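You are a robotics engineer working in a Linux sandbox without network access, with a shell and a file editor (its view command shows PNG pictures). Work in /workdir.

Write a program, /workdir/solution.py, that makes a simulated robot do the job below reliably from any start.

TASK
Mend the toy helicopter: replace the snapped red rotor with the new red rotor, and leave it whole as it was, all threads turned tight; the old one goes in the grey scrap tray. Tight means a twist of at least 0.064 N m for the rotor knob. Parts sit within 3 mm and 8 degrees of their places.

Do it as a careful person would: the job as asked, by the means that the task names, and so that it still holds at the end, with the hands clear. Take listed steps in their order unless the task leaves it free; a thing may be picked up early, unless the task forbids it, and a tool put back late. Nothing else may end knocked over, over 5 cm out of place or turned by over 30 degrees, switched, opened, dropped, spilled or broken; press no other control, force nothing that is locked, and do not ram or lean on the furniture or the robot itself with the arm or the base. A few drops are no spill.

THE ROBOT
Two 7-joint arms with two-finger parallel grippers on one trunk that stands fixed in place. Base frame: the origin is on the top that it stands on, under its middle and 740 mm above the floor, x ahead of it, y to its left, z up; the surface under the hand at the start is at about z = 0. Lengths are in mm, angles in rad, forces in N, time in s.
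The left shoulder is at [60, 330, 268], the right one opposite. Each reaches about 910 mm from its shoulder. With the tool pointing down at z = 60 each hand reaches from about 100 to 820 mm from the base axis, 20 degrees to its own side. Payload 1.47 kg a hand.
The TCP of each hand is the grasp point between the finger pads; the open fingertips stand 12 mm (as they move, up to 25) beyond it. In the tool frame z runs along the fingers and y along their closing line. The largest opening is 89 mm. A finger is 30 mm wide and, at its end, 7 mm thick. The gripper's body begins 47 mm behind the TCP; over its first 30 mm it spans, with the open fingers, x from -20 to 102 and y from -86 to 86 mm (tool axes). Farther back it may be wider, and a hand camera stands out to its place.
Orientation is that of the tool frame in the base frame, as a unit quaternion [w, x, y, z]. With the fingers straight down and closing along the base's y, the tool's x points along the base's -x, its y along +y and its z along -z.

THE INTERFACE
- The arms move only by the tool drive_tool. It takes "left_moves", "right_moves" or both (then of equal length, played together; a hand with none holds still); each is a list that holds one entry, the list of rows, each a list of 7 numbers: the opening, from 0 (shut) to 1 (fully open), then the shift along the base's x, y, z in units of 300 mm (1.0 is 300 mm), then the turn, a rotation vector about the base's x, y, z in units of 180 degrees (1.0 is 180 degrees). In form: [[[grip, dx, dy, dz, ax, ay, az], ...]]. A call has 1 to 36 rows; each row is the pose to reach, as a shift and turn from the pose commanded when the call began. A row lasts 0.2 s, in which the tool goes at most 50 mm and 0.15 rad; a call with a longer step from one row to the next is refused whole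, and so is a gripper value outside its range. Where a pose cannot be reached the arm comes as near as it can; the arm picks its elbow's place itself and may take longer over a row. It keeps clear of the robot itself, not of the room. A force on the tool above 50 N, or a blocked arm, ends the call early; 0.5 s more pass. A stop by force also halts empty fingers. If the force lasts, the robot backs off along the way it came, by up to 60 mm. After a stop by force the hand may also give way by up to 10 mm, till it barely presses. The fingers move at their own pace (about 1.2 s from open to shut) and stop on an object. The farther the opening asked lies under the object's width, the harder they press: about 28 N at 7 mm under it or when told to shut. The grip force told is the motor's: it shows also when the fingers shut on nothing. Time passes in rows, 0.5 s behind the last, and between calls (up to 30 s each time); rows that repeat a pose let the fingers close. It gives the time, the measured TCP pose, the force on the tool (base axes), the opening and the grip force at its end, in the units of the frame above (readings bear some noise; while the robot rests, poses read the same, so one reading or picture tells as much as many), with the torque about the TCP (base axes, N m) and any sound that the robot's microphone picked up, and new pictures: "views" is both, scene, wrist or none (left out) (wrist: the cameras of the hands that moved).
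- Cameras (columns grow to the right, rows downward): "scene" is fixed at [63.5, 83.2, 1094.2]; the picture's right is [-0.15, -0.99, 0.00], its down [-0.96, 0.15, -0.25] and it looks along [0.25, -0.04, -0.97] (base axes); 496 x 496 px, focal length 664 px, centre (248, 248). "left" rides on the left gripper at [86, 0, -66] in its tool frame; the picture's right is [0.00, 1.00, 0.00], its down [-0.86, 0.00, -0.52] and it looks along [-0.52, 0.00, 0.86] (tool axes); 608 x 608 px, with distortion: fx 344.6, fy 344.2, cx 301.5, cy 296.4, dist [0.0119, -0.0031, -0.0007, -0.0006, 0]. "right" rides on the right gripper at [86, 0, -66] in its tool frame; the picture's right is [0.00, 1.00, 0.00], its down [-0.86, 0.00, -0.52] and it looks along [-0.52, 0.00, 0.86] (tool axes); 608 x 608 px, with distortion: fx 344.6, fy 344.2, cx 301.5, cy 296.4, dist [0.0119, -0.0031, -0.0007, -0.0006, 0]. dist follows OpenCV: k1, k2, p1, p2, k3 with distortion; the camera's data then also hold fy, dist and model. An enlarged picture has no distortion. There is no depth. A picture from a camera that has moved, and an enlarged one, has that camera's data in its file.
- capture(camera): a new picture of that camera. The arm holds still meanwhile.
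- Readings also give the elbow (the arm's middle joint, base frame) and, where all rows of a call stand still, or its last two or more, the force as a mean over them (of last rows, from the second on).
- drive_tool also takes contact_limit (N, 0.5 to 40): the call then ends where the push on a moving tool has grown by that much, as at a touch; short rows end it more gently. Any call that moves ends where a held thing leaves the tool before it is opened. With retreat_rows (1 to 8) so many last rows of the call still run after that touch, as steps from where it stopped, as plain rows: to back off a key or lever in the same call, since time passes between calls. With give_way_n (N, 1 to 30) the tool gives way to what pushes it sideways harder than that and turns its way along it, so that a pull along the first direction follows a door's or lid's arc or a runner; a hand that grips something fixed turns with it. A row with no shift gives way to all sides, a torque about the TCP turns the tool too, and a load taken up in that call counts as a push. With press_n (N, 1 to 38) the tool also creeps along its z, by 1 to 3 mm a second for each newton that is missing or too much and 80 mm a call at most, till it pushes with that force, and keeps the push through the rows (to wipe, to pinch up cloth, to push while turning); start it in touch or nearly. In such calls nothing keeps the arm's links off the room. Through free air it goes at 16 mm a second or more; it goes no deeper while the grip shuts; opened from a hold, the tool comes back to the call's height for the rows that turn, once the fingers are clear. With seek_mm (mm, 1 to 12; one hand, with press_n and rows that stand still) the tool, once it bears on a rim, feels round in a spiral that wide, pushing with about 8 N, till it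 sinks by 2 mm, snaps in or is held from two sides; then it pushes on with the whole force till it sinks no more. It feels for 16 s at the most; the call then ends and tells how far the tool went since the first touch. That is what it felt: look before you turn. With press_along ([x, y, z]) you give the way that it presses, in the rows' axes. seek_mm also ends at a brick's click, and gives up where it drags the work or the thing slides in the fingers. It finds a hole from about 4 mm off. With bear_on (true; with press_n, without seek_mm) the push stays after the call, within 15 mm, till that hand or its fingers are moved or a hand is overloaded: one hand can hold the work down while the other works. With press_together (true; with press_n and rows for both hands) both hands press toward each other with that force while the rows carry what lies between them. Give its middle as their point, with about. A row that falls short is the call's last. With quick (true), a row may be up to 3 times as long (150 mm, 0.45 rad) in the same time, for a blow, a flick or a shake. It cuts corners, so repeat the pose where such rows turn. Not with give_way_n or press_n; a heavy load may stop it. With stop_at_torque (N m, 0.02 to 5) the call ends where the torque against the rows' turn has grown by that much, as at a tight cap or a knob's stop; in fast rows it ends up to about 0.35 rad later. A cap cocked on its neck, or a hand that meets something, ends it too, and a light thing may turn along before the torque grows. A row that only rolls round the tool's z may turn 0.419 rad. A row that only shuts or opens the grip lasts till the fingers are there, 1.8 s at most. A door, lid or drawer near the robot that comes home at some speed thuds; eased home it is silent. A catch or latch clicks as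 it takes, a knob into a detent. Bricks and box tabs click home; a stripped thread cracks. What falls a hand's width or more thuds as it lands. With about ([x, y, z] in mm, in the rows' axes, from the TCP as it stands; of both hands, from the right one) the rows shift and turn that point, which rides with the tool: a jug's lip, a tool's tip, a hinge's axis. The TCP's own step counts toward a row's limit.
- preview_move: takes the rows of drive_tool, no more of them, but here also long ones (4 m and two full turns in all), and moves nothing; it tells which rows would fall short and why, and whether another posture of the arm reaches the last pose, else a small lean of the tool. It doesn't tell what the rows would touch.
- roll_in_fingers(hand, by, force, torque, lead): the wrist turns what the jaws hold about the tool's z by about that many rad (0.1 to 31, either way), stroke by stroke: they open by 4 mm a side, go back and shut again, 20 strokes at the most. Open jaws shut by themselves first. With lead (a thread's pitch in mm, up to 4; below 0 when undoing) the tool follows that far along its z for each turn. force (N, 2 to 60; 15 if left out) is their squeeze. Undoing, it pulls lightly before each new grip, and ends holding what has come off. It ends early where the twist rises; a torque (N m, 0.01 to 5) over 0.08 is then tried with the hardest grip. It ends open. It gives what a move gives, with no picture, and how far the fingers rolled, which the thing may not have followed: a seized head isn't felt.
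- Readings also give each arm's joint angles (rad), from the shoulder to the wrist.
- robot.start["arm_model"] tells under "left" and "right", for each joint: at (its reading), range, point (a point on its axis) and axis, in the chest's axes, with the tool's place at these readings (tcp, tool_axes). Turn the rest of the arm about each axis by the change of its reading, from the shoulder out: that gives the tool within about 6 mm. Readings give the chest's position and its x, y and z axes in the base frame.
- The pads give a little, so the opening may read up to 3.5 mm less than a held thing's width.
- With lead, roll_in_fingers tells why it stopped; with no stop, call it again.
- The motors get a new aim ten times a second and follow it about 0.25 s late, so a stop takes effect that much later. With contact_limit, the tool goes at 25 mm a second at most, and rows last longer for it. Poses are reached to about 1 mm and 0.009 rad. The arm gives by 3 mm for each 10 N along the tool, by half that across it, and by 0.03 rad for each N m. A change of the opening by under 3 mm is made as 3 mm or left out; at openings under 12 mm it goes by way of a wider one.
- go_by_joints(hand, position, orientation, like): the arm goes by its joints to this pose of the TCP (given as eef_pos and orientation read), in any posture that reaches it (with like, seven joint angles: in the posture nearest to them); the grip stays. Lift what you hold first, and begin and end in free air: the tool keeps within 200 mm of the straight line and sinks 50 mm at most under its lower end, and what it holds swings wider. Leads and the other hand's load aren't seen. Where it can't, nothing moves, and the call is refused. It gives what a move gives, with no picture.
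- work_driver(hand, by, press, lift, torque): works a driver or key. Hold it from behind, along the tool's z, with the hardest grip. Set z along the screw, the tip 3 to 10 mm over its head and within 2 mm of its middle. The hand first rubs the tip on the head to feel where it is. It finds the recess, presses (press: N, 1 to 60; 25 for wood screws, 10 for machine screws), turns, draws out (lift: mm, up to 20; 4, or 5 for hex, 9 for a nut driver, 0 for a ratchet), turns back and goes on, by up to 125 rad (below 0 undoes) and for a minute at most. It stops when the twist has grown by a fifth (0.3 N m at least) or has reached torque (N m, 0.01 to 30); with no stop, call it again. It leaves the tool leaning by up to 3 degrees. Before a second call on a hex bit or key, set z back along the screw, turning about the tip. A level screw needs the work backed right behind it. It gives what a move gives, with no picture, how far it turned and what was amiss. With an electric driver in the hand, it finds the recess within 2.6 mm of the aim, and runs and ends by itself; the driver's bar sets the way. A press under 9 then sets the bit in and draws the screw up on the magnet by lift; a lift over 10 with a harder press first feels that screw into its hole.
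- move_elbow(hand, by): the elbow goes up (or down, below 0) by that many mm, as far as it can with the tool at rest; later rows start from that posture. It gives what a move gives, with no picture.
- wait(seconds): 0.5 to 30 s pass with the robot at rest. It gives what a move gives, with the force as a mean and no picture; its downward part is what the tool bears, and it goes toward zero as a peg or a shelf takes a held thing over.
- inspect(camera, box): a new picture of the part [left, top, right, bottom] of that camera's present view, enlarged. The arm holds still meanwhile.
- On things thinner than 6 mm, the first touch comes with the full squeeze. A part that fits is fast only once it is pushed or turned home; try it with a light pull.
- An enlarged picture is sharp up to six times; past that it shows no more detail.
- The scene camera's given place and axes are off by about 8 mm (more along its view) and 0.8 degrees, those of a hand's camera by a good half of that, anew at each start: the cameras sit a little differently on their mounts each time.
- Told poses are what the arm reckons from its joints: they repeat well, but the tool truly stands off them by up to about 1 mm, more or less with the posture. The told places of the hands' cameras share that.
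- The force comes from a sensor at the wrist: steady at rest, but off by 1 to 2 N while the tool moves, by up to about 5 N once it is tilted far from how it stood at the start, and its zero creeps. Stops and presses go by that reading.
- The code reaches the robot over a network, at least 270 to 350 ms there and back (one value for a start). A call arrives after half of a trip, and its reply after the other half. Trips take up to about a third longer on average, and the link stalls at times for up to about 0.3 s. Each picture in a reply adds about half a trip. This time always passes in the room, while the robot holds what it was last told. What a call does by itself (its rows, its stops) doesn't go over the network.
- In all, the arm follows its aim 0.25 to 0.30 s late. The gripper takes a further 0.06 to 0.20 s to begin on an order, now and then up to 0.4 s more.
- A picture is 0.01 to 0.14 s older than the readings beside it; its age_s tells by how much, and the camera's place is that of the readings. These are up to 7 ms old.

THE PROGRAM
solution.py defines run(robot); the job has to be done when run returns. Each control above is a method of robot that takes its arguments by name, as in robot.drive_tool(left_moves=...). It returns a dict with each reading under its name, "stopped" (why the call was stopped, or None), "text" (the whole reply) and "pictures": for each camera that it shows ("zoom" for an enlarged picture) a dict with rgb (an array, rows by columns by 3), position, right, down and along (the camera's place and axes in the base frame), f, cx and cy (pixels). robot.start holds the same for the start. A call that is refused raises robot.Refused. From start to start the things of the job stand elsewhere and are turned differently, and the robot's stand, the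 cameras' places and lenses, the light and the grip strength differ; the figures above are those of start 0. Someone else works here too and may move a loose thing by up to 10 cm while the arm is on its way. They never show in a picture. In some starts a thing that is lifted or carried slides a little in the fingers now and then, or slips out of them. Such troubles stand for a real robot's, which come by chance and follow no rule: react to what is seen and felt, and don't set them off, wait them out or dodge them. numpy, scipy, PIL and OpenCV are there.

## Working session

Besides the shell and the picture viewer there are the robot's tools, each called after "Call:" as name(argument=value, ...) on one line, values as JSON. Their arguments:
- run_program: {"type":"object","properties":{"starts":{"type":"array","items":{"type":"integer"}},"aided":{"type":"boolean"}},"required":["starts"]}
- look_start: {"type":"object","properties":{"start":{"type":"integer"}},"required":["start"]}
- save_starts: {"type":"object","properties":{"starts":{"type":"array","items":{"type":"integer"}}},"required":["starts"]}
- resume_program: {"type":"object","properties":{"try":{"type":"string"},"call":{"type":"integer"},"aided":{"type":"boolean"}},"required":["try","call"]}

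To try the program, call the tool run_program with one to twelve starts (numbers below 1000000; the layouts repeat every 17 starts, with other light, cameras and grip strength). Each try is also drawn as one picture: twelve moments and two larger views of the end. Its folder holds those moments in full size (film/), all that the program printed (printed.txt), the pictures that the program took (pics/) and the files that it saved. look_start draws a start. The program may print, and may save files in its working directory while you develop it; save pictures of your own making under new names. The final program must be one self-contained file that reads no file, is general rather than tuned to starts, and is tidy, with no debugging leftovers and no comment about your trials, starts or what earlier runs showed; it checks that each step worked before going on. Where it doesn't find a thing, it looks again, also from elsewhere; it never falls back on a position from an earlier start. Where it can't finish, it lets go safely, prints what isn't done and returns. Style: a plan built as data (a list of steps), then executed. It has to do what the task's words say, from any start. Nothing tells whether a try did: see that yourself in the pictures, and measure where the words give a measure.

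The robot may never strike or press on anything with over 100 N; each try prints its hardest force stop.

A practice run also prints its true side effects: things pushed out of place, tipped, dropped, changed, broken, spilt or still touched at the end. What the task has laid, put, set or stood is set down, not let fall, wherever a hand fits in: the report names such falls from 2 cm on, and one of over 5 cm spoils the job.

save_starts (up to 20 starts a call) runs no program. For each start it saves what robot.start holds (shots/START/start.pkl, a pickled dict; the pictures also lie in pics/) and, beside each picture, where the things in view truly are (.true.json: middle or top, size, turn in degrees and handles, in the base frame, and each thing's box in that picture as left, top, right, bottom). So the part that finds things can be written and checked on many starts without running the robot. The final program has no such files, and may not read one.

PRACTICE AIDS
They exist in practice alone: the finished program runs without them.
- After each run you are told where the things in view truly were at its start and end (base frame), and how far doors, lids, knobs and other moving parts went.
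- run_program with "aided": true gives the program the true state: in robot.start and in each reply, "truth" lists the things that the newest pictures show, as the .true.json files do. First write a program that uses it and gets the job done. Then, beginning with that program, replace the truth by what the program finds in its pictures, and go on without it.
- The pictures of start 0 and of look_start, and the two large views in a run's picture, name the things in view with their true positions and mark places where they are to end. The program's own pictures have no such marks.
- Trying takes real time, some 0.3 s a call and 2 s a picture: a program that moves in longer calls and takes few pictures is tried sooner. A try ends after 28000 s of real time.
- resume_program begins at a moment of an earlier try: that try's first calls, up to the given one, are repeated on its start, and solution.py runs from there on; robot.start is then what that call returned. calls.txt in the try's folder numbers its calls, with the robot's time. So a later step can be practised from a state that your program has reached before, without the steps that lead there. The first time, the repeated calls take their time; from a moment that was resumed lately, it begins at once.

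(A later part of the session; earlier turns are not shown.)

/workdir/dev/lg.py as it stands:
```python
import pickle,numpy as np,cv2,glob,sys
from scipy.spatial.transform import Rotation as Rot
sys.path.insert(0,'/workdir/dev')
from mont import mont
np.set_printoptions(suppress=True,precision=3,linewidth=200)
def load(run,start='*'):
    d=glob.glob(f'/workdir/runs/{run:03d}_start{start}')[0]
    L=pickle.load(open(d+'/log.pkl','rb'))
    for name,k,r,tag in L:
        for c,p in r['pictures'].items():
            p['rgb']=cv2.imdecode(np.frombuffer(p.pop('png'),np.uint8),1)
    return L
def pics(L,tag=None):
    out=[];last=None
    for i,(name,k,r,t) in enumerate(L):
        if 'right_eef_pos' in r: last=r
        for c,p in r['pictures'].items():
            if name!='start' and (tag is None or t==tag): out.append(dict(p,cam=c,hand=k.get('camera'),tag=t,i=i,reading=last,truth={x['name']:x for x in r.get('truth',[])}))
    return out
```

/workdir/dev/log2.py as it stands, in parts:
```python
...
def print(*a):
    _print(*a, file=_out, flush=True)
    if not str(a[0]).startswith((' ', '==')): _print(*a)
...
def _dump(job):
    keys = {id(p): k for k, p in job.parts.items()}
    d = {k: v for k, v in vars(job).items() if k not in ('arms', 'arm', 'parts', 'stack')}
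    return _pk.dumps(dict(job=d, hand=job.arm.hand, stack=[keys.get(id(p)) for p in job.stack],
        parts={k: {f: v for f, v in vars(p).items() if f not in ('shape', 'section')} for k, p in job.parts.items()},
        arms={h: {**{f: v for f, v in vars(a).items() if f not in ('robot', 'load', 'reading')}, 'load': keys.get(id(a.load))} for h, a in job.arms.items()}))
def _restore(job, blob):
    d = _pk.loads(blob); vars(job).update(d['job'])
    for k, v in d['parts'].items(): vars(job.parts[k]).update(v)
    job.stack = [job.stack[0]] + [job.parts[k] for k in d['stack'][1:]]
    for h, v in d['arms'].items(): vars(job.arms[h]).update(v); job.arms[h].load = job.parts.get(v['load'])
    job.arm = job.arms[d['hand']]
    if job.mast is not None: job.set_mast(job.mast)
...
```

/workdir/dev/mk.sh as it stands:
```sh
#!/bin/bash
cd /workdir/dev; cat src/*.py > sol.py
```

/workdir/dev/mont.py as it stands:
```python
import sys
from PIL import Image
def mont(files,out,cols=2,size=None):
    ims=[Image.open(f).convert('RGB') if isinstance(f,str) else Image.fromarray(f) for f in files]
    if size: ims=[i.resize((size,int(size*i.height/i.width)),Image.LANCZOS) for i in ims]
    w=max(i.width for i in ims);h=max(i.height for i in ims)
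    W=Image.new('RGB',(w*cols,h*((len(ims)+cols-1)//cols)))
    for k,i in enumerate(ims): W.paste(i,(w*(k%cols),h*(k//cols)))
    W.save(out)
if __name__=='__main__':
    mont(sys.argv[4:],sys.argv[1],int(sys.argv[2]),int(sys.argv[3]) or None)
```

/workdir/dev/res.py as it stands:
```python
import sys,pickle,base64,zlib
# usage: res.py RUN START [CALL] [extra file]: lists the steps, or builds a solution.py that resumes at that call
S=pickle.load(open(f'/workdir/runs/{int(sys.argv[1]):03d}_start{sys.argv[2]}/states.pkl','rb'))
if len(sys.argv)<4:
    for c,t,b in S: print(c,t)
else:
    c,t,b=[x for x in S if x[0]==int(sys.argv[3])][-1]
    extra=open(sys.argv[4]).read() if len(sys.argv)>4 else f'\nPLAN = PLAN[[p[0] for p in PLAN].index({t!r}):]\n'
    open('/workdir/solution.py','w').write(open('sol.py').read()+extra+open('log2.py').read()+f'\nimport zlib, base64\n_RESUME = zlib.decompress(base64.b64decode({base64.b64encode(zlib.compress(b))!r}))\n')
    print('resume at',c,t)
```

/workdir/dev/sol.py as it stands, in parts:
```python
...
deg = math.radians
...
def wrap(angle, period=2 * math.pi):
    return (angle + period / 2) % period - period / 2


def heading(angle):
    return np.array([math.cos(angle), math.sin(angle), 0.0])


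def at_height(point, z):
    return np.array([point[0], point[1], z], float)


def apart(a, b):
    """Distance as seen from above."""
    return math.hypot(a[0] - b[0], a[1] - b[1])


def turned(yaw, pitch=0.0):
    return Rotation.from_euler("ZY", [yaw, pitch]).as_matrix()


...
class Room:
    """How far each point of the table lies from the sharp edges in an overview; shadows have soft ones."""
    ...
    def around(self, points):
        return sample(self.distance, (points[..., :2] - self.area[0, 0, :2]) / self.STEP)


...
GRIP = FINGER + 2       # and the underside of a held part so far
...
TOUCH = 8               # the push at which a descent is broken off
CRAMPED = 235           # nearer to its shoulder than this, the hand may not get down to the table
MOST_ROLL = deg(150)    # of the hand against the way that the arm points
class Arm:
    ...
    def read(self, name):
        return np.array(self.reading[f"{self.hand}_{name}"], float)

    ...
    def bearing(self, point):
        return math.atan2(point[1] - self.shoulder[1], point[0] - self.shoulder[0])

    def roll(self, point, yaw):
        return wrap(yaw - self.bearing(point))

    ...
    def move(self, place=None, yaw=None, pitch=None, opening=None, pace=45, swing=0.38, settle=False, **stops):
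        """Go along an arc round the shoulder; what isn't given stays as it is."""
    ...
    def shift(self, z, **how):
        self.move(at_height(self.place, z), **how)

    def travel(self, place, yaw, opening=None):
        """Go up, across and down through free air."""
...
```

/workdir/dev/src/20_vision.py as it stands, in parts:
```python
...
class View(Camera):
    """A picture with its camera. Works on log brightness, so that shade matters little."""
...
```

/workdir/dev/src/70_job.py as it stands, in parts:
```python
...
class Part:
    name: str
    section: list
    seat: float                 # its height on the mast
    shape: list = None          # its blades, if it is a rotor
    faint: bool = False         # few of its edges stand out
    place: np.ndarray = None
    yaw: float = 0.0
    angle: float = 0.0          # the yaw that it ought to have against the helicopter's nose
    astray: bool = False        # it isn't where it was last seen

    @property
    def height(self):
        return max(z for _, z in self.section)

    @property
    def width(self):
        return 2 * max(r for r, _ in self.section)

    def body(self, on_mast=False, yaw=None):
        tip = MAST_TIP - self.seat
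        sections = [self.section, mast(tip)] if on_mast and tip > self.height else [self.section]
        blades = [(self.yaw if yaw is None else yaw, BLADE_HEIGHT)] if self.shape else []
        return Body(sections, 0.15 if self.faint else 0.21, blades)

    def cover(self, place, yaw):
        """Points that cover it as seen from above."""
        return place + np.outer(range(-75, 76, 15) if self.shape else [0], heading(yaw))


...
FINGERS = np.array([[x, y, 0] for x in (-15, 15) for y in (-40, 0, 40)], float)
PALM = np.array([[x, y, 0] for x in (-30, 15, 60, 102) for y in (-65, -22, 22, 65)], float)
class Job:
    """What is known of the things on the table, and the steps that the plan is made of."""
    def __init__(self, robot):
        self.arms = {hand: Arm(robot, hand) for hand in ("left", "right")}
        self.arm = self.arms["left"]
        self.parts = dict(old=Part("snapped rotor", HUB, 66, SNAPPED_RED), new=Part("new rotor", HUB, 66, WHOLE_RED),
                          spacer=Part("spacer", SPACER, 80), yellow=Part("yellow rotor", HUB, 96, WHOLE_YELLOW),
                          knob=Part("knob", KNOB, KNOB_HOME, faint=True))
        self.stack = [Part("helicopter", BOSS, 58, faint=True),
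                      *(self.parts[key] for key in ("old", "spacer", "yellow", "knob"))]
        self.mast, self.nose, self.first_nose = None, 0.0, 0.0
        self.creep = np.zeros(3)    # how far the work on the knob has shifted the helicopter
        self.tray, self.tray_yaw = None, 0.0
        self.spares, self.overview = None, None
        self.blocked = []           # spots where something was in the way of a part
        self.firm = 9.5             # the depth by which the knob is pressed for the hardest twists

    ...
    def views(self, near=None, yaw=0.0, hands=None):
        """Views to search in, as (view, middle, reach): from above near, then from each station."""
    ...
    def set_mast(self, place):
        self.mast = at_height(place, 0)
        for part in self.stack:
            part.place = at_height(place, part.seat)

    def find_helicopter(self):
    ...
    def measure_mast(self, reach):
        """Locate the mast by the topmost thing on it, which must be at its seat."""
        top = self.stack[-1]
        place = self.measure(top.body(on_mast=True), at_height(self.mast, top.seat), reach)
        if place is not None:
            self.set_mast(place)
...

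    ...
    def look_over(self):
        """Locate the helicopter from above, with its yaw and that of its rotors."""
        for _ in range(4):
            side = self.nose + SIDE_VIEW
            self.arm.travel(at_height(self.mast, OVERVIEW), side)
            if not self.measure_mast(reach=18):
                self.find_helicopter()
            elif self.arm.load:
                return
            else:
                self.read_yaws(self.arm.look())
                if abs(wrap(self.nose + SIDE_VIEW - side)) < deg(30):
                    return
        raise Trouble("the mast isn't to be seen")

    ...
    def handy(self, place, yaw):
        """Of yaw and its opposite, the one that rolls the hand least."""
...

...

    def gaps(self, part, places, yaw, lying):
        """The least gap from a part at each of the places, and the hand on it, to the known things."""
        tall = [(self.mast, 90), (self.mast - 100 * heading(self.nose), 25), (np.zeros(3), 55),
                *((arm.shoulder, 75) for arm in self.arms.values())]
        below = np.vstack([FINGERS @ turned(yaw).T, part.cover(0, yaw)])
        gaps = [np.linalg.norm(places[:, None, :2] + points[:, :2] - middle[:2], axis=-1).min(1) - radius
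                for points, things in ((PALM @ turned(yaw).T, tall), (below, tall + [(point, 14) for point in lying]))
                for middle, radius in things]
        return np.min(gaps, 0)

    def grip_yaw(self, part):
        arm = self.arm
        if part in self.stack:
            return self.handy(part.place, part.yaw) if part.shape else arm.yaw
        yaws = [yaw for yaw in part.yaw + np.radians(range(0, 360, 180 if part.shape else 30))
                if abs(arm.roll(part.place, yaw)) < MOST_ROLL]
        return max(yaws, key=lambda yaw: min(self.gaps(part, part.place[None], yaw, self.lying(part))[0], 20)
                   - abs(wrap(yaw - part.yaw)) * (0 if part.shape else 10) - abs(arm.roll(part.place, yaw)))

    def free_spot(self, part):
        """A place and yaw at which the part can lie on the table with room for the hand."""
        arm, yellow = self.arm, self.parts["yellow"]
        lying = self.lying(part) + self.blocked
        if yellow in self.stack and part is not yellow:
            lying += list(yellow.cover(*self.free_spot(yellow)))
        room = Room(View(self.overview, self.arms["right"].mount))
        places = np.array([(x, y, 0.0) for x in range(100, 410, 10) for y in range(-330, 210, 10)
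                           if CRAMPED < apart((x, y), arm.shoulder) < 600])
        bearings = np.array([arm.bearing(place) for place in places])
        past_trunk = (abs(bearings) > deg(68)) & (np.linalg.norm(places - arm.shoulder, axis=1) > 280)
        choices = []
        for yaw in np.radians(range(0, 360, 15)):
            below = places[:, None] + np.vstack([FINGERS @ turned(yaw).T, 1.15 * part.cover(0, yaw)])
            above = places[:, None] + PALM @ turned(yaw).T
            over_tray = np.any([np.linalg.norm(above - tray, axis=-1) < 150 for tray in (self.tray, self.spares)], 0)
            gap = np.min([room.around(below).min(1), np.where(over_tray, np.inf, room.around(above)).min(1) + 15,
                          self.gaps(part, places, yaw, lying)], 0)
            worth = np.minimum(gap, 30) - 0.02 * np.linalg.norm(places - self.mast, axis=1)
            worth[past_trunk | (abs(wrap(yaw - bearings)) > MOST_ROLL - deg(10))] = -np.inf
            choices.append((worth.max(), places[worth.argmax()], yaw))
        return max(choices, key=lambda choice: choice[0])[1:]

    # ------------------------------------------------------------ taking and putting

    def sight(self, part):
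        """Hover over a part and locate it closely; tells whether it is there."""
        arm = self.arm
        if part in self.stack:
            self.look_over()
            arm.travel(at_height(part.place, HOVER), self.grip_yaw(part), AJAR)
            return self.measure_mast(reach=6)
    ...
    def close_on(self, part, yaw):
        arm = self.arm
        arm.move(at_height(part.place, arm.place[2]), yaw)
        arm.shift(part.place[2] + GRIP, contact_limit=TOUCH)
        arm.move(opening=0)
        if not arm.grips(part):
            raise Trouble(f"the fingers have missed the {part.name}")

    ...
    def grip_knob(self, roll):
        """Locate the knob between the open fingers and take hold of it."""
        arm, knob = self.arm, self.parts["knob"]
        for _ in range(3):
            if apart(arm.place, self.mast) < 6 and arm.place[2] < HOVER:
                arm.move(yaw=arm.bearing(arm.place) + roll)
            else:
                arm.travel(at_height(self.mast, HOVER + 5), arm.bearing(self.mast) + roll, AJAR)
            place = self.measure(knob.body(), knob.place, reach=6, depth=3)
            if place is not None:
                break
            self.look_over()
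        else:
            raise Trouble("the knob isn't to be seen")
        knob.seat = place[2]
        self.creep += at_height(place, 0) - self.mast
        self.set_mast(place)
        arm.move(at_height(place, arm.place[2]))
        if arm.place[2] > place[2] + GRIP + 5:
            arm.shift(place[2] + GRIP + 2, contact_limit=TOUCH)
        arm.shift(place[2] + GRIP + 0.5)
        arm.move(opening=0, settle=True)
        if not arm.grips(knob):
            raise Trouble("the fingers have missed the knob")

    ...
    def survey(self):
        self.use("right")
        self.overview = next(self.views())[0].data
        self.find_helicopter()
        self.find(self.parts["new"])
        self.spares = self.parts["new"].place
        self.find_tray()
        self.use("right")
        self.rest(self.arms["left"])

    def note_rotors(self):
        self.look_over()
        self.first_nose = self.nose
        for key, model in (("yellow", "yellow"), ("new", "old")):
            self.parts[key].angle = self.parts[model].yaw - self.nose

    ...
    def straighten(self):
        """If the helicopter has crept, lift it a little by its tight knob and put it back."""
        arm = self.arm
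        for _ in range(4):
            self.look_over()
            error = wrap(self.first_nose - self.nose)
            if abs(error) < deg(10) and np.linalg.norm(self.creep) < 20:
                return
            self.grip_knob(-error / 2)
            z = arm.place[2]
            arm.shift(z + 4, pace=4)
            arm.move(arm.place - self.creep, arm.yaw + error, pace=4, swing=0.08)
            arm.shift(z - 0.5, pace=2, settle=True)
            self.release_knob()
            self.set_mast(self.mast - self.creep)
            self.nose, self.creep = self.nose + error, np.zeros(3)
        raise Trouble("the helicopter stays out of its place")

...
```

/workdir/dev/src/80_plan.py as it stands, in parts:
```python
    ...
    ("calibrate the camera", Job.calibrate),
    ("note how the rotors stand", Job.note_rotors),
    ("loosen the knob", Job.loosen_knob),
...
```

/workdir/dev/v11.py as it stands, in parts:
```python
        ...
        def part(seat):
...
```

```bash
cd /workdir/dev; python3 - <<'E'
p='src/70_job.py'; s=open(p).read()
def rep(a,b,n=1):
    global s
    assert s.count(a)==n,(a,s.count(a))
    s=s.replace(a,b)
rep('''    astray: bool = False        # it isn't where it was last seen
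''','''    astray: bool = False        # it isn't where it was last seen
    barred: list = field(default_factory=list)  # yaws at which the fingers didn't get down to it
''')
rep('''        self.mast, self.nose, self.first_nose = None, 0.0, 0.0
        self.creep = np.zeros(3)    # how far the work on the knob has shifted the helicopter
''','''        self.mast, self.nose = None, 0.0
        self.home, self.home_nose = np.zeros(3), 0.0    # how the helicopter ought to stand
''')
rep("self.spares, self.overview = None, None","self.spares, self.room = None, None")
a=s.index('    def gaps(self'); b=s.index('    # ------------------------------------------------------------ taking and putting')
s=s[:a]+'''    def gaps(self, part, places, yaw, lying):
        """For a part held at each of the places, the least gaps to the known things and to the clutter."""
        tall = [(self.mast, 90), (self.mast - 100 * heading(self.nose), 25), (np.zeros(3), 55),
                *((arm.shoulder, 75) for arm in self.arms.values())]
        above = places[:, None] + PALM @ turned(yaw).T
        below = places[:, None] + np.vstack([FINGERS @ turned(yaw).T, part.cover(0, yaw)])
        known = [np.linalg.norm(points[..., :2] - middle[:2], axis=-1).min(1) - radius
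                 for points, things in ((above, tall), (below, tall + [(point, 14) for point in lying]))
                 for middle, radius in things]
        over_tray = np.any([np.linalg.norm(above - tray, axis=-1) < 150 for tray in (self.tray, self.spares)], 0)
        return [np.min(known, 0), np.where(over_tray, np.inf, self.room.around(above)).min(1) + 15]

    def grip_yaw(self, part):
        """The yaw at which the hand has the most room round a part."""
        arm = self.arm
        if part in self.stack:
            return self.handy(part.place, part.yaw) if part.shape else arm.yaw
        tips = np.array([[x, side * (part.width / 2 + y), 0] for x in (-15, 0, 15) for y in (5, 15) for side in (-1, 1)])

        def worth(yaw):
            beside_tips = abs(self.room.around(part.place + tips @ turned(yaw).T)).min()
            gaps = np.append(self.gaps(part, part.place[None], yaw, self.lying(part)), beside_tips)
            barred = sum(math.cos(yaw - other) ** 8 for other in part.barred)
            return np.minimum(gaps, 20) @ [2, 0.5, 2] - 40 * barred - abs(arm.roll(part.place, yaw))

        yaws = part.yaw + np.radians(range(0, 360, 180 if part.shape else 15))
        return max((yaw for yaw in yaws if abs(arm.roll(part.place, yaw)) < MOST_ROLL), key=worth)

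    def free_spot(self, part):
        """The place and yaw at which a part can lie on the table with the most room for the hand."""
        arm, yellow = self.arm, self.parts["yellow"]
        lying = self.lying(part) + self.blocked
        if yellow in self.stack and part is not yellow:
            lying += list(yellow.cover(*self.free_spot(yellow)))
        places = np.array([(x, y, 0.0) for x in range(100, 410, 10) for y in range(-330, 210, 10)
                           if CRAMPED < apart((x, y), arm.shoulder) < 600])
        bearings = np.array([arm.bearing(place) for place in places])
        past_trunk = (abs(bearings) > deg(68)) & (np.linalg.norm(places - arm.shoulder, axis=1) > 280)
        choices = []
        for yaw in np.radians(range(0, 360, 15)):
            below = places[:, None] + np.vstack([FINGERS @ turned(yaw).T, 1.15 * part.cover(0, yaw)])
            gap = np.min([self.room.around(below).min(1), *self.gaps(part, places, yaw, lying)], 0)
            worth = np.minimum(gap, 30) - 0.02 * np.linalg.norm(places - self.mast, axis=1)
            worth[past_trunk | (abs(wrap(yaw - bearings)) > MOST_ROLL - deg(10))] = -np.inf
            choices.append((worth.max(), places[worth.argmax()], yaw))
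        return max(choices, key=lambda choice: choice[0])[1:]

'''+s[b:]
rep('''        arm.move(at_height(part.place, arm.place[2]), yaw)
        arm.shift(part.place[2] + GRIP, contact_limit=TOUCH)
''','''        arm.move(at_height(part.place, arm.place[2]), yaw, opening=part.width + 10)
        part.barred.append(arm.yaw)
        arm.shift(part.place[2] + GRIP, contact_limit=TOUCH)
        part.barred.clear()
''')
rep('''        self.creep += at_height(place, 0) - self.mast
''','')
rep('''        self.overview = next(self.views())[0].data
''','')
rep('''            if not self.measure_mast(reach=18):
                self.find_helicopter()
''','''            if not self.measure_mast(reach=18):
                creep = self.mast - self.home
                self.find_helicopter()
                self.home = self.mast - creep   # a jump is someone else's doing, and stays
''')
rep('''    def note_rotors(self):
        self.look_over()
        self.first_nose = self.nose
''','''    def map_room(self):
        self.room = Room(next(self.views())[0])

    def note_rotors(self):
        self.look_over()
        self.home, self.home_nose = self.mast, self.nose
''')
rep('''            error = wrap(self.first_nose - self.nose)
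            if abs(error) < deg(10) and np.linalg.norm(self.creep) < 20:''','''            error = wrap(self.home_nose - self.nose)
            if abs(error) < deg(10) and apart(self.mast, self.home) < 20:''')
rep("arm.move(arm.place - self.creep, arm.yaw + error","arm.move(arm.place + self.home - self.mast, arm.yaw + error")
rep('''            self.set_mast(self.mast - self.creep)
            self.nose, self.creep = self.nose + error, np.zeros(3)
''','''            self.set_mast(self.home)
            self.nose = self.home_nose
''')
open(p,'w').write(s)
p='src/80_plan.py'; s=open(p).read()
rep('''    ("note how the rotors stand"''','''    ("map the free room on the table", Job.map_room),
    ("note how the rotors stand"''')
open(p,'w').write(s)
E
./mk.sh
cat > x1.py <<'E'

PLAN = PLAN[[p[0] for p in PLAN].index('mount the spacer'):]
def _fix(job):
    job.room = Room(View(job.overview, job.arms['right'].mount)); job.home = job.mast - job.creep; job.home_nose = job.first_nose
PLAN.insert(0, ('fix', _fix))
E
python3 res.py 22 14 304 x1.py
```

```text
resume at 304 mount the spacer
```

Call:
resume_program(try="022_start14", call=304, aided=true)

```text
start 14: the program crashed; ended at 606 s after 1 calls; force stops 0; side effects: none; picture: runs/023_start14/film.png
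truly, at the start (base frame, mm): toy helicopter middle [266.0, 147.0, 61.0], turned -166.0 degrees; new red rotor middle [320.0, -52.0, 11.0], turned -91.0 degrees; rotor spacer middle [230.0, 138.0, 88.0], turned -166.0 degrees; yellow rotor middle [230.0, 138.0, 103.0], turned -58.0 degrees; rotor knob middle [230.0, 138.0, 119.0], turned -166.0 degrees; snapped red rotor middle [243.0, 147.0, 73.0], turned -146.0 degrees; heli tray left top [325.0, 452.0, 4.0], turned -97.0 degrees; helicopter leaflet middle [514.0, -101.0, 133.0], turned -93.0 degrees; grey scrap tray middle [325.0, 452.0, 10.0], turned -97.0 degrees; cream spares tray middle [320.0, -52.0, 7.0], turned -91.0 degrees; teal painting t-shirt middle [513.0, 271.0, 37.0], its own corners (two of the hem, then the upper outer ends) [[433.0, 272.0, 2.0], [507.0, 282.0, 1.0], [562.0, 177.0, 1.0], [459.0, 354.0, 1.0]], the middle of its top edge [597.0, 257.0, 5.0], 19% lying open
truly, at the end (base frame, mm): toy helicopter middle [245.0, 162.0, 61.0], turned -145.0 degrees; new red rotor middle [215.0, 141.0, 73.0], turned 56.0 degrees; yellow rotor middle [160.0, -81.0, 7.0], turned -105.0 degrees; snapped red rotor middle [327.0, 437.0, 11.0], turned 82.0 degrees; heli tray left top [325.0, 452.0, 4.0], turned -97.0 degrees; cream spares tray middle [320.0, -52.0, 7.0], turned -91.0 degrees; grey scrap tray middle [325.0, 452.0, 10.0], turned -97.0 degrees; teal painting t-shirt middle [513.0, 271.0, 37.0], its own corners (two of the hem, then the upper outer ends) [[433.0, 272.0, 2.0], [507.0, 282.0, 1.0], [562.0, 177.0, 1.0], [459.0, 354.0, 1.0]], the middle of its top edge [597.0, 257.0, 5.0], 19% lying open; helicopter leaflet middle [514.0, -101.0, 133.0], turned -93.0 degrees
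Traceback (most recent call last):
  File "solution.py", line 1314, in run
    try: _run(_lg)
         ~~~~^^^^^
  File "solution.py", line 1220, in run
    if works(*step):
       ~~~~~^^^^^^^
  File "solution.py", line 1212, in works
    action(job, *arguments)
    ~~~~~~^^^^^^^^^^^^^^^^^
  File "solution.py", line 1302, in g
    _states.append((len(_lg.items) - 1, title, _dump(job)))
                                               ~~~~~^^^^^
  File "solution.py", line 1288, in _dump
    return _pk.dumps(dict(job=d, hand=job.arm.hand, stack=[keys.get(id(p)) for p in job.stack],
           ~~~~~~~~~^^^^^^^^^^^^^^^^^^^^^^^^^^^^^^^^^^^^^^^^^^^^^^^^^^^^^^^^^^^^^^^^^^^^^^^^^^^
_pickle.PicklingError: Can't pickle <class '<run_path>.Room'>: import of module '<run_path>' failed
```

```bash
cd /workdir/dev; python3 - <<'E'
s=open('log2.py').read()
a="    d = {k: v for k, v in vars(job).items() if k not in ('arms', 'arm', 'parts', 'stack')}\n"
assert s.count(a)==1
if "d['room']" not in s:
    s=s.replace(a,a+"    if d.get('room') is not None: d['room'] = (d['room'].area[:1, :1].copy(), d['room'].distance.astype(np.float16))\n")
    b="    d = _pk.loads(blob); vars(job).update(d['job'])\n"
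    assert s.count(b)==1
    s=s.replace(b,b+"    if isinstance(job.room, tuple): r = Room.__new__(Room); r.area, r.distance = job.room[0], job.room[1].astype(np.float32); job.room = r\n")
open('log2.py','w').write(s)
E
grep -n "room" log2.py | cut -c1-160; grep -c "barred" src/70_job.py; ./mk.sh; python3 res.py 22 14 304 x1.py; python3 -m py_compile ../solution.py && echo ok
```

```text
54:    if d.get('room') is not None: d['room'] = (d['room'].area[:1, :1].copy(), d['room'].distance.astype(np.float16))
60:    if isinstance(job.room, tuple): r = Room.__new__(Room); r.area, r.distance = job.room[0], job.room[1].astype(np.float32); job.room = r
5
resume at 304 mount the spacer
ok
```

Call:
resume_program(try="022_start14", call=304, aided=true)

```text
start 14: the program ran to its end; ended at 695 s after 52 calls; force stops 0; side effects: none; picture: runs/024_start14/film.png
truly, at the start (base frame, mm): toy helicopter middle [266.0, 147.0, 61.0], turned -166.0 degrees; new red rotor middle [320.0, -52.0, 11.0], turned -91.0 degrees; rotor spacer middle [230.0, 138.0, 88.0], turned -166.0 degrees; yellow rotor middle [230.0, 138.0, 103.0], turned -58.0 degrees; rotor knob middle [230.0, 138.0, 119.0], turned -166.0 degrees; snapped red rotor middle [243.0, 147.0, 73.0], turned -146.0 degrees; heli tray left top [325.0, 452.0, 4.0], turned -97.0 degrees; helicopter leaflet middle [514.0, -101.0, 133.0], turned -93.0 degrees; grey scrap tray middle [325.0, 452.0, 10.0], turned -97.0 degrees; cream spares tray middle [320.0, -52.0, 7.0], turned -91.0 degrees; teal painting t-shirt middle [513.0, 271.0, 37.0], its own corners (two of the hem, then the upper outer ends) [[433.0, 272.0, 2.0], [507.0, 282.0, 1.0], [562.0, 177.0, 1.0], [459.0, 354.0, 1.0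]], the middle of its top edge [597.0, 257.0, 5.0], 19% lying open
truly, at the end (base frame, mm): toy helicopter middle [245.0, 162.0, 61.0], turned -145.0 degrees; new red rotor middle [215.0, 141.0, 73.0], turned 56.0 degrees; rotor spacer middle [215.0, 141.0, 88.0], turned 24.0 degrees; yellow rotor middle [160.0, -81.0, 7.0], turned -105.0 degrees; rotor knob middle [280.0, -230.0, 8.0], turned -67.0 degrees; snapped red rotor middle [327.0, 437.0, 11.0], turned 82.0 degrees; heli tray left top [325.0, 452.0, 4.0], turned -97.0 degrees; cream spares tray middle [320.0, -52.0, 7.0], turned -91.0 degrees; teal painting t-shirt middle [513.0, 271.0, 37.0], its own corners (two of the hem, then the upper outer ends) [[433.0, 272.0, 2.0], [507.0, 282.0, 1.0], [562.0, 177.0, 1.0], [459.0, 354.0, 1.0]], the middle of its top edge [597.0, 257.0, 5.0], 19% lying open; grey scrap tray middle [325.0, 452.0, 10.0], turned -97.0 degrees; helicopter leaflet middle [514.0, -101.0, 133.0], turned -93.0 degrees
mount the yellow rotor: the right hand falls short of [214. 142. 175.]
get clear: the right hand falls short of [214. 142. 175.]
mount the yellow rotor: the right hand falls short of [214. 142. 175.]
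get clear: the right hand falls short of [214. 142. 175.]
mount the yellow rotor: the right hand falls short of [214. 142. 175.]
get clear: the right hand falls short of [214. 142. 175.]
mount the yellow rotor: the right hand falls short of [214. 142. 175.]
get clear: the right hand falls short of [214. 142. 175.]
move the hand clear: the right hand falls short of [214. 142. 350.]
Not done: mount the yellow rotor; start the knob on its thread; screw the knob down; tighten the knob; stand the helicopter as it stood; turn both rotors true; move the hand clear.
```

```bash
cd /workdir/dev; cut -c1-260 ../runs/024_start14/trace.txt | grep -v truth | head -50; cat > /tmp/q.py <<'E'
import sys; sys.path.insert(0,'/workdir/dev')
from lg import *
L=load(24,14)
for i,(n,k,r,t) in enumerate(L):
    if 'right_eef_pos' in r and i>5 and i<42: print(i,n,t.split(':')[-1][:40],r['right_eef_pos'],np.round(r['right_joint angles'],2).tolist(),r['right_elbow'],r['right_ft_force'])
print([ (j) for j in L[0][2]['arm_model']['right']['range']])
for i in (35,36,37,38): print(L[i][2]['text'][:400])
E
python3 /tmp/q.py
```

```text
== fix call 1 t 0
== mount the spacer call 1 t 0
      3 fit ([315.2, -282.4, 3.4], 0.02) guess [330.0, -270.0, 0.0]
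      6 fit ([349.3, -202.1, 1.5], 0.50) guess [350.0, -202.0, 2.0]
      9 fit ([349.6, -202.9, 0.2], 0.48) guess [349.3, -202.1, 1.5]
      13 close_on None z 27.2 F [0.7, 0.4, 0.8] Tz 0.00 w 17.9
      17 fit ([214.6, 142.3, 66.0], 0.35) guess [215.0, 142.0, 66.0]
      18 fit ([200.9, 121.2, 141.8], 0.45) guess [200.2, 121.6, 143.1]
      19 hold_over_mast [0.7, -0.4, -28.5] helicopter [245, 162, 61] y-145 t0; new [215, 141, 73] y56 t0; yellow [160, -81, 7] y-105 t0; snapped [327, 437, 11] y82 t0; spacer [214, 142, 134] y23 t0; knob [280, -230, 8] y-67 t0;
      20 steady_push 0.30 
      25 steady_push 0.00 
      31 touch_down 107.60 z 107.6 F [0.6, 0.4, 0.6] Tz 0.00 w 17.9
      34 fit ([214.6, 142.6, 80.0], 0.40) guess [214.6, 142.3, 80.0]
== mount the yellow rotor call 35 t 674.2
   !! call 35 right hand out of reach, approached as far as the arm can: row 1 (row 1: the arm would meet the other arm; short by 15.0 mm and 0.0 rad)
mount the yellow rotor: the right hand falls short of [214. 142. 175.]
   !! call 38 right hand out of reach, approached as far as the arm can: row 1 (row 1: the arm would meet the other arm; short by 8.0 mm and 0.0 rad)
get clear: the right hand falls short of [214. 142. 175.]
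== mount the yellow rotor call 39 t 679.9
   !! call 39 right hand out of reach, approached as far as the arm can: row 1 (row 1: the arm would meet the other arm; short by 15.0 mm and 0.0 rad)
mount the yellow rotor: the right hand falls short of [214. 142. 175.]
   !! call 42 right hand out of reach, approached as far as the arm can: row 1 (row 1: the arm would meet the other arm; short by 8.0 mm and 0.0 rad)
get clear: the right hand falls short of [214. 142. 175.]
== mount the yellow rotor call 43 t 684.7
   !! call 43 right hand out of reach, approached as far as the arm can: row 1 (row 1: the arm would meet the other arm; short by 15.0 mm and 0.0 rad)
mount the yellow rotor: the right hand falls short of [214. 142. 175.]
   !! call 46 right hand out of reach, approached as far as the arm can: row 1 (row 1: the arm would meet the other arm; short by 8.0 mm and 0.0 rad)
get clear: the right hand falls short of [214. 142. 175.]
== mount the yellow rotor call 47 t 689.5
   !! call 47 right hand out of reach, approached as far as the arm can: row 1 (row 1: the arm would meet the other arm; short by 15.0 mm and 0.0 rad)
mount the yellow rotor: the right hand falls short of [214. 142. 175.]
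   !! call 50 right hand out of reach, approached as far as the arm can: row 1 (row 1: the arm would meet the other arm; short by 8.0 mm and 0.0 rad)
get clear: the right hand falls short of [214. 142. 175.]
   !! call 51 right hand out of reach, approached as far as the arm can: row 1 (row 1: the arm would meet the other arm; short by 38.0 mm and 0.0 rad)
move the hand clear: the right hand falls short of [214. 142. 350.]
Not done: mount the yellow rotor; start the knob on its thread; screw the knob down; tighten the knob; stand the helicopter as it stood; turn both rotors true; move the hand clear.
7 drive_tool play<move<travel<sight<locate<take [349.2, -201.5, 270.3] [-1.32, 1.16, 2.26, 2.35, -0.79, 1.72, -1.65] [163.0, -567.2, 415.1] [0.6, 0.3, 0.5]
8 drive_tool play<move<travel<sight<locate<take [349.0, -202.2, 64.2] [-1.33, 1.23, 1.7, 2.66, -1.29, 1.33, -1.56] [174.9, -583.1, 373.8] [0.8, -0.1, 0.5]
11 drive_tool play<move<close_on<g<take<mount [350.1, -202.5, 64.3] [-1.34, 1.23, 1.7, 2.66, -1.29, 1.33, -1.56] [174.8, -583.9, 374.0] [0.9, 0.1, 0.5]
12 drive_tool play<move<shift<close_on<g<take [349.8, -203.0, 27.3] [-1.3, 1.22, 1.56, 2.67, -1.41, 1.26, -1.53] [185.1, -581.1, 369.1] [0.6, 0.5, 0.6]
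13 drive_tool play<move<close_on<g<take<mount [349.7, -202.9, 27.2] [-1.3, 1.22, 1.56, 2.67, -1.41, 1.26, -1.53] [185.1, -581.1, 369.1] [0.7, 0.4, 0.8]
14 drive_tool play<move<shift<lift<take<mount [350.1, -203.0, 175.0] [-1.37, 1.21, 2.06, 2.55, -0.98, 1.53, -1.63] [158.0, -581.2, 394.2] [0.4, 0.1, 0.3]
15 drive_tool play<move<travel<hold_over_mast<g<thread [199.4, 123.0, 174.8] [-0.08, 0.67, 1.56, 2.07, -0.74, 1.18, -0.68] [246.0, -293.1, 497.1] [0.7, 0.0, 0.0]
16 drive_tool play<move<travel<hold_over_mast<g<thread [200.2, 121.6, 170.3] [-0.08, 0.67, 1.56, 2.08, -0.74, 1.18, -0.68] [246.9, -293.2, 497.0] [0.5, 0.2, 0.3]
19 drive_tool play<move<hold_over_mast<g<thread_on<mou [213.6, 142.7, 153.8] [0.03, 0.71, 1.43, 2.0, -0.78, 1.16, -0.69] [254.1, -271.0, 486.0] [0.5, 0.4, 0.4]
20 wait steady_push<g<thread_on<mount<g<works [213.9, 142.6, 153.4] [0.04, 0.71, 1.43, 2.0, -0.78, 1.16, -0.69] [254.1, -271.0, 486.0] [0.6, 0.1, 0.3]
21 drive_tool play<move<shift<thread_on<mount<g [214.3, 142.9, 147.6] [0.04, 0.71, 1.42, 2.01, -0.79, 1.15, -0.69] [254.9, -269.9, 485.0] [0.8, 0.4, 0.4]
22 drive_tool play<move<shift<thread_on<mount<g [214.3, 143.3, 147.3] [0.04, 0.71, 1.42, 2.0, -0.79, 1.15, -0.69] [255.0, -268.9, 485.0] [0.6, -1.4, 5.9]
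23 drive_tool play<move<thread_on<mount<g<works [213.6, 141.9, 144.3] [0.04, 0.71, 1.41, 2.01, -0.79, 1.14, -0.68] [256.0, -269.9, 484.1] [0.8, 0.3, 0.4]
24 drive_tool play<move<shift<thread_on<mount<g [213.9, 141.7, 114.0] [0.08, 0.74, 1.34, 2.04, -0.84, 1.08, -0.66] [260.9, -261.8, 475.9] [0.6, 0.3, -0.3]
25 wait steady_push<g<touch_down<g<thread_on<mou [213.8, 141.8, 114.0] [0.08, 0.74, 1.34, 2.04, -0.84, 1.08, -0.66] [260.9, -261.8, 475.9] [0.7, -0.2, 0.0]
26 drive_tool play<move<shift<touch_down<g<thread_on [214.2, 141.8, 111.5] [0.09, 0.74, 1.34, 2.04, -0.84, 1.08, -0.66] [262.0, -262.0, 476.0] [1.0, 0.0, 0.2]
27 drive_tool play<move<shift<touch_down<g<thread_on [214.1, 141.5, 109.3] [0.09, 0.74, 1.33, 2.04, -0.85, 1.07, -0.66] [261.8, -260.8, 475.1] [0.7, 0.3, 0.2]
28 drive_tool play<move<shift<touch_down<g<thread_on [214.5, 141.8, 108.6] [0.09, 0.74, 1.33, 2.05, -0.85, 1.07, -0.65] [261.8, -260.8, 475.1] [0.8, 0.3, 0.1]
29 drive_tool play<move<shift<touch_down<g<thread_on [214.3, 141.7, 107.4] [0.09, 0.74, 1.32, 2.05, -0.85, 1.07, -0.65] [263.0, -260.0, 475.1] [0.7, 0.3, 0.1]
30 drive_tool play<move<shift<touch_down<g<thread_on [214.3, 142.4, 107.6] [0.09, 0.75, 1.32, 2.04, -0.85, 1.07, -0.65] [263.1, -259.9, 474.2] [0.6, -0.8, 4.4]
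31 drive_tool play<move<shift<ease<touch_down<g [213.2, 142.2, 107.6] [0.09, 0.74, 1.32, 2.05, -0.85, 1.07, -0.65] [262.1, -260.0, 475.2] [0.6, 0.4, 0.6]
32 drive_tool play<move<let_go<mount<g<works [214.3, 142.4, 107.4] [0.09, 0.74, 1.32, 2.04, -0.85, 1.07, -0.65] [262.9, -260.1, 475.0] [0.7, 0.4, 0.1]
33 drive_tool play<move<shift<mount<g<works [213.9, 141.5, 159.9] [0.09, 0.48, 1.29, 2.02, -0.54, 1.04, -0.85] [202.0, -265.9, 522.0] [0.9, 0.3, 0.2]
35 drive_tool play<move<shift<travel<sight<locate [213.7, 141.8, 159.8] [0.09, 0.48, 1.29, 2.02, -0.54, 1.04, -0.85] [203.1, -266.0, 521.1] [0.7, 0.3, 0.2]
36 drive_tool play<move<shift<ease<recover<works [213.7, 142.2, 160.0] [0.23, 0.34, 1.11, 2.03, -0.36, 0.98, -0.97] [166.0, -256.8, 536.0] [0.7, 0.3, 0.3]
37 drive_tool play<move<let_go<recover<works<run [213.7, 142.1, 159.9] [0.23, 0.34, 1.11, 2.03, -0.36, 0.98, -0.97] [166.0, -256.8, 536.0] [0.8, 0.3, 0.3]
38 drive_tool play<move<shift<recover<works<run [213.7, 142.1, 159.9] [0.23, 0.34, 1.11, 2.03, -0.36, 0.98, -0.97] [166.0, -256.8, 536.0] [0.7, 0.4, 0.3]
39 drive_tool play<move<shift<travel<sight<locate [213.7, 142.1, 159.9] [0.23, 0.34, 1.11, 2.03, -0.36, 0.98, -0.97] [166.0, -256.8, 536.0] [0.8, 0.3, 0.2]
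40 drive_tool play<move<shift<ease<recover<works [213.7, 142.1, 159.9] [0.23, 0.34, 1.11, 2.03, -0.36, 0.98, -0.97] [166.0, -256.8, 536.0] [0.7, 0.3, 0.3]
41 drive_tool play<move<let_go<recover<works<run [213.7, 142.1, 159.9] [0.23, 0.34, 1.11, 2.03, -0.36, 0.98, -0.97] [166.0, -256.8, 536.0] [0.6, 0.4, 0.3]
[[-3.05433, 3.05433], [-2.02458, 2.05949], [-3.05433, 3.05433], [-0.05236, 3.15905], [-3.05433, 3.05433], [-1.65806, 3.10669], [-3.05433, 3.05433]]
time: 675.9
left_eef_pos: [451.9, 479.9, 350.2]
left_orientation: [0.0, -0.507, 0.862, 0.001]
left_ft_force: [-0.4, -0.1, 0.1]
left_ft_torque: [0.03, -0.06, -0.01]
left_grip_width: 44.5
left_gripper_force: 0.1
left_joint angles: [-0.527, -0.201, 0.145, 1.902, 0.026, 1.438, -2.468]
left_elbow: [57.2, 319.9, 566.1]
right_eef_pos: [213.7, 141.8, 159.8]
right_orientation: [0.0, 0.321, 0.947, 0.001]
ri
time: 677.7
left_eef_pos: [451.9, 479.9, 350.2]
left_orientation: [0.0, -0.507, 0.862, 0.001]
left_ft_force: [-0.4, 0.0, -0.2]
left_mean force: [-0.22, -0.01, -0.03]
left_ft_torque: [0.02, -0.06, -0.01]
left_grip_width: 44.5
left_gripper_force: 0.0
left_joint angles: [-0.527, -0.201, 0.145, 1.902, 0.026, 1.438, -2.468]
left_elbow: [57.2, 319.9, 566.1]
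right_eef_pos: [213.7, 142.2, 160.0]
right_ori
time: 678.8
left_eef_pos: [451.9, 479.9, 350.2]
left_orientation: [0.0, -0.507, 0.862, 0.001]
left_ft_force: [-0.3, 0.0, 0.0]
left_mean force: [-0.23, -0.02, -0.07]
left_ft_torque: [0.01, -0.05, -0.01]
left_grip_width: 44.5
left_gripper_force: 0.0
left_joint angles: [-0.527, -0.201, 0.145, 1.902, 0.026, 1.438, -2.468]
left_elbow: [57.2, 319.9, 566.1]
right_eef_pos: [213.7, 142.1, 159.9]
right_orie
time: 679.9
left_eef_pos: [451.9, 479.9, 350.2]
left_orientation: [0.0, -0.507, 0.862, 0.001]
left_ft_force: [-0.5, -0.1, 0.0]
left_ft_torque: [0.02, -0.07, -0.01]
left_grip_width: 44.5
left_gripper_force: 0.0
left_joint angles: [-0.527, -0.201, 0.145, 1.902, 0.026, 1.438, -2.468]
left_elbow: [57.2, 319.9, 566.1]
right_eef_pos: [213.7, 142.1, 159.9]
right_orientation: [0.0, 0.32, 0.947, -0.001]
ri
```

```bash
cd /workdir/dev; grep -l "other arm" ../runs/*/trace.txt; for s in 11 15; do tail -2 ../runs/017_start$s/printed.txt | cut -c1-200; done; python3 - <<'E'
import json,glob,math
for s in range(17):
    T={}
    for j in glob.glob(f'/workdir/shots/{s}/pics/*.true.json')+glob.glob(f'/workdir/shots/{s+17}/pics/*.true.json'):
        t=json.load(open(j)); t=t if isinstance(t,list) else t.get('things',t)
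        for x in t: T.setdefault(x['name'],x)
    k=T.get('rotor knob') or T.get('yellow rotor')
    if k: c=k['centre']; print(s,c[:2],'dL %.0f dR %.0f d0 %.0f'%(math.hypot(c[0]-60,c[1]-330),math.hypot(c[0]-60,c[1]+330),math.hypot(c[0],c[1])),'nose',T['toy helicopter']['yaw'])
E
cat > x2.py <<'E'

def _map(job):
    import re
    arm = job.arm; arm.travel([330, 0, 260], arm.bearing([330, 0]))
    first = True
    for xy in ((214, 142), (175, 150), (159, 162), (140, 165), (183, 81)):
        for z in (138, 150, 160, 175, 200, 240, 270):
            out = []
            for sign in (1, -1):
                place = np.array([*xy, z], float); b = arm.bearing(place)
                poses = [(at_height([330, 0], z), b), (place, b)] + [(place, b + sign * deg(a)) for a in range(10, 151, 10)]
                rows = [[.5, *(p - arm.place) / 300, 0, 0, (y - arm.yaw) / math.pi] for p, y in poses]
                r = arm.robot.preview_move(right_moves=[np.array(rows).tolist()])
                if first: print(' ', r['text']); first = False
                out.append(r['text'].replace('\n', ' ')[:170])
            print(' ', xy, z, out)
PLAN = [('map', _map)]
E
python3 res.py 22 14 304 x2.py
```

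```text
../runs/024_start14/trace.txt
The helicopter is mended.
find the helicopter, the new rotor and the scrap tray: the new rotor isn't to be seen
Not done: find the helicopter, the new rotor and the scrap tray; calibrate the camera; note how the rotors stand; loosen the knob; unscrew the knob; lay the knob aside; lay the yellow rotor aside; lay
0 [159.0, -38.0] dL 381 dR 308 d0 163 nose -122.0
1 [214.0, 77.0] dL 296 dR 435 d0 227 nose -104.0
2 [199.0, 61.0] dL 303 dR 415 d0 208 nose -143.0
3 [225.0, 58.0] dL 318 dR 422 d0 232 nose -97.0
4 [256.0, 128.0] dL 281 dR 498 d0 286 nose -141.0
5 [223.0, 93.0] dL 288 dR 453 d0 242 nose -41.0
6 [259.0, 93.0] dL 309 dR 467 d0 275 nose -94.0
7 [194.0, -210.0] dL 556 dR 180 d0 286 nose -107.0
8 [168.0, -19.0] dL 365 dR 329 d0 169 nose -122.0
9 [227.0, 162.0] dL 237 dR 520 d0 279 nose -103.0
10 [272.0, 150.0] dL 278 dR 525 d0 311 nose -73.0
11 [243.0, 135.0] dL 267 dR 500 d0 278 nose -156.0
12 [314.0, 115.0] dL 333 dR 512 d0 334 nose -112.0
13 [344.0, 95.0] dL 369 dR 511 d0 357 nose -69.0
14 [230.0, 138.0] dL 256 dR 498 d0 268 nose -166.0
15 [183.0, 81.0] dL 278 dR 429 d0 200 nose -64.0
16 [357.0, 121.0] dL 363 dR 540 d0 377 nose -62.0
resume at 304 mount the spacer
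```

Call:
resume_program(try="022_start14", call=304, aided=true)

```text
start 14: the program ran to its end; ended at 636 s after 73 calls; force stops 0; side effects: none; picture: runs/025_start14/film.png
truly, at the start (base frame, mm): toy helicopter middle [266.0, 147.0, 61.0], turned -166.0 degrees; new red rotor middle [320.0, -52.0, 11.0], turned -91.0 degrees; rotor spacer middle [230.0, 138.0, 88.0], turned -166.0 degrees; yellow rotor middle [230.0, 138.0, 103.0], turned -58.0 degrees; rotor knob middle [230.0, 138.0, 119.0], turned -166.0 degrees; snapped red rotor middle [243.0, 147.0, 73.0], turned -146.0 degrees; heli tray left top [325.0, 452.0, 4.0], turned -97.0 degrees; helicopter leaflet middle [514.0, -101.0, 133.0], turned -93.0 degrees; grey scrap tray middle [325.0, 452.0, 10.0], turned -97.0 degrees; cream spares tray middle [320.0, -52.0, 7.0], turned -91.0 degrees; teal painting t-shirt middle [513.0, 271.0, 37.0], its own corners (two of the hem, then the upper outer ends) [[433.0, 272.0, 2.0], [507.0, 282.0, 1.0], [562.0, 177.0, 1.0], [459.0, 354.0, 1.0]], the middle of its top edge [597.0, 257.0, 5.0], 19% lying open
truly, at the end (base frame, mm): toy helicopter middle [245.0, 162.0, 61.0], turned -145.0 degrees; new red rotor middle [215.0, 141.0, 73.0], turned 56.0 degrees; rotor spacer middle [329.0, -270.0, 8.0], turned 42.0 degrees; yellow rotor middle [160.0, -81.0, 7.0], turned -105.0 degrees; rotor knob middle [280.0, -230.0, 8.0], turned -67.0 degrees; snapped red rotor middle [327.0, 437.0, 11.0], turned 82.0 degrees; heli tray left top [325.0, 452.0, 4.0], turned -97.0 degrees; cream spares tray middle [320.0, -52.0, 7.0], turned -91.0 degrees; helicopter leaflet middle [514.0, -101.0, 133.0], turned -93.0 degrees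; grey scrap tray middle [325.0, 452.0, 10.0], turned -97.0 degrees; teal painting t-shirt middle [513.0, 271.0, 37.0], its own corners (two of the hem, then the upper outer ends) [[433.0, 272.0, 2.0], [507.0, 282.0, 1.0], [562.0, 177.0, 1.0], [459.0, 354.0, 1.0]], the middle of its top edge [597.0, 257.0, 5.0], 19% lying open
The helicopter is mended.
```

```bash
cd /workdir/dev; head -8 ../runs/025_start14/trace.txt | cut -c1-700; grep -v '!!' ../runs/025_start14/trace.txt | grep -E '^  \(' | sed -e 's/right hand//g; s/out of reach, approached as far as the arm can//g; s/the arm would meet the other arm/OTHER/g' | cut -c1-330 | head -12
```

```text
== map call 1 t 0
  every row is in reach
  (214, 142) 138 ['every row is in reach', 'every row is in reach']
  (214, 142) 150 ['every row is in reach', 'every row is in reach']
   !! call 7 right hand would fall short: row 8, 9, 10, 11, 12, 13, 14, 15, 16, 17 (row 8: the arm would meet the other arm; short by 0.0 mm and 0.14 rad; another posture of the arm reaches the last pose)
  (214, 142) 160 ['right hand would fall short: row 8, 9, 10, 11, 12, 13, 14, 15, 16, 17 (row 8: the arm would meet the other arm; short by 0.0 mm and 0.14 rad; another posture of the arm r', 'every row is in reach']
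   !! call 9 right hand would fall short: row 7, 8, 9, 10, 11, 12, 13, 14, 15, 16, 17 (row 7: the arm would meet the other arm; short by 0.0 mm and 0.052 rad; another posture of the arm reaches the last pose)
  (214, 142) 175 ['right hand would fall short: row 7, 8, 9, 10, 11, 12, 13, 14, 15, 16, 17 (row 7: the arm would meet the other arm; short by 0.0 mm and 0.052 rad; another posture of the a', 'every row is in reach']
  (214, 142) 138 ['every row is in reach', 'every row is in reach']
  (214, 142) 150 ['every row is in reach', 'every row is in reach']
  (214, 142) 160 [' would fall short: row 8, 9, 10, 11, 12, 13, 14, 15, 16, 17 (row 8: OTHER; short by 0.0 mm and 0.14 rad; another posture of the arm r', 'every row is in reach']
  (214, 142) 175 [' would fall short: row 7, 8, 9, 10, 11, 12, 13, 14, 15, 16, 17 (row 7: OTHER; short by 0.0 mm and 0.052 rad; another posture of the a', 'every row is in reach']
  (214, 142) 200 [' would fall short: row 7, 8, 9, 10, 11, 12, 13, 14, 15, 16, 17 (row 7: OTHER; short by 0.0 mm and 0.052 rad; another posture of the a', 'every row is in reach']
  (214, 142) 240 [' would fall short: row 8, 9, 10, 11, 12, 13, 14, 15, 16, 17 (row 8: OTHER; short by 0.0 mm and 0.209 rad; another posture of the arm ', 'every row is in reach']
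  (214, 142) 270 ['every row is in reach', 'every row is in reach']
  (175, 150) 138 [' would fall short: row 5, 6, 7, 8, 9, 10, 11, 12, 13, 14, 15, 16, 17 (row 5: OTHER; short by 0.0 mm and 0.087 rad; another posture of', 'every row is in reach']
  (175, 150) 150 [' would fall short: row 5, 6, 7, 8, 9, 10, 11, 12, 13, 14, 15, 16, 17 (row 5: OTHER; short by 0.0 mm and 0.192 rad; another posture of', 'every row is in reach']
  (175, 150) 160 [' would fall short: row 5, 6, 7, 8, 9, 10, 11, 12, 13, 14, 15, 16, 17 (row 5: OTHER; short by 0.0 mm and 0.227 rad; another posture of', 'every row is in reach']
  (175, 150) 175 [' would fall short: row 4, 5, 6, 7, 8, 9, 10, 11, 12, 13, 14, 15, 16, 17 (row 4: OTHER; short by 0.0 mm and 0.07 rad; another posture ', 'every row is in reach']
  (175, 150) 200 [' would fall short: row 4, 5, 6, 7, 8, 9, 10, 11, 12, 13, 14, 15, 16, 17 (row 4: OTHER; short by 0.0 mm and 0.052 rad; another posture', 'every row is in reach']
```

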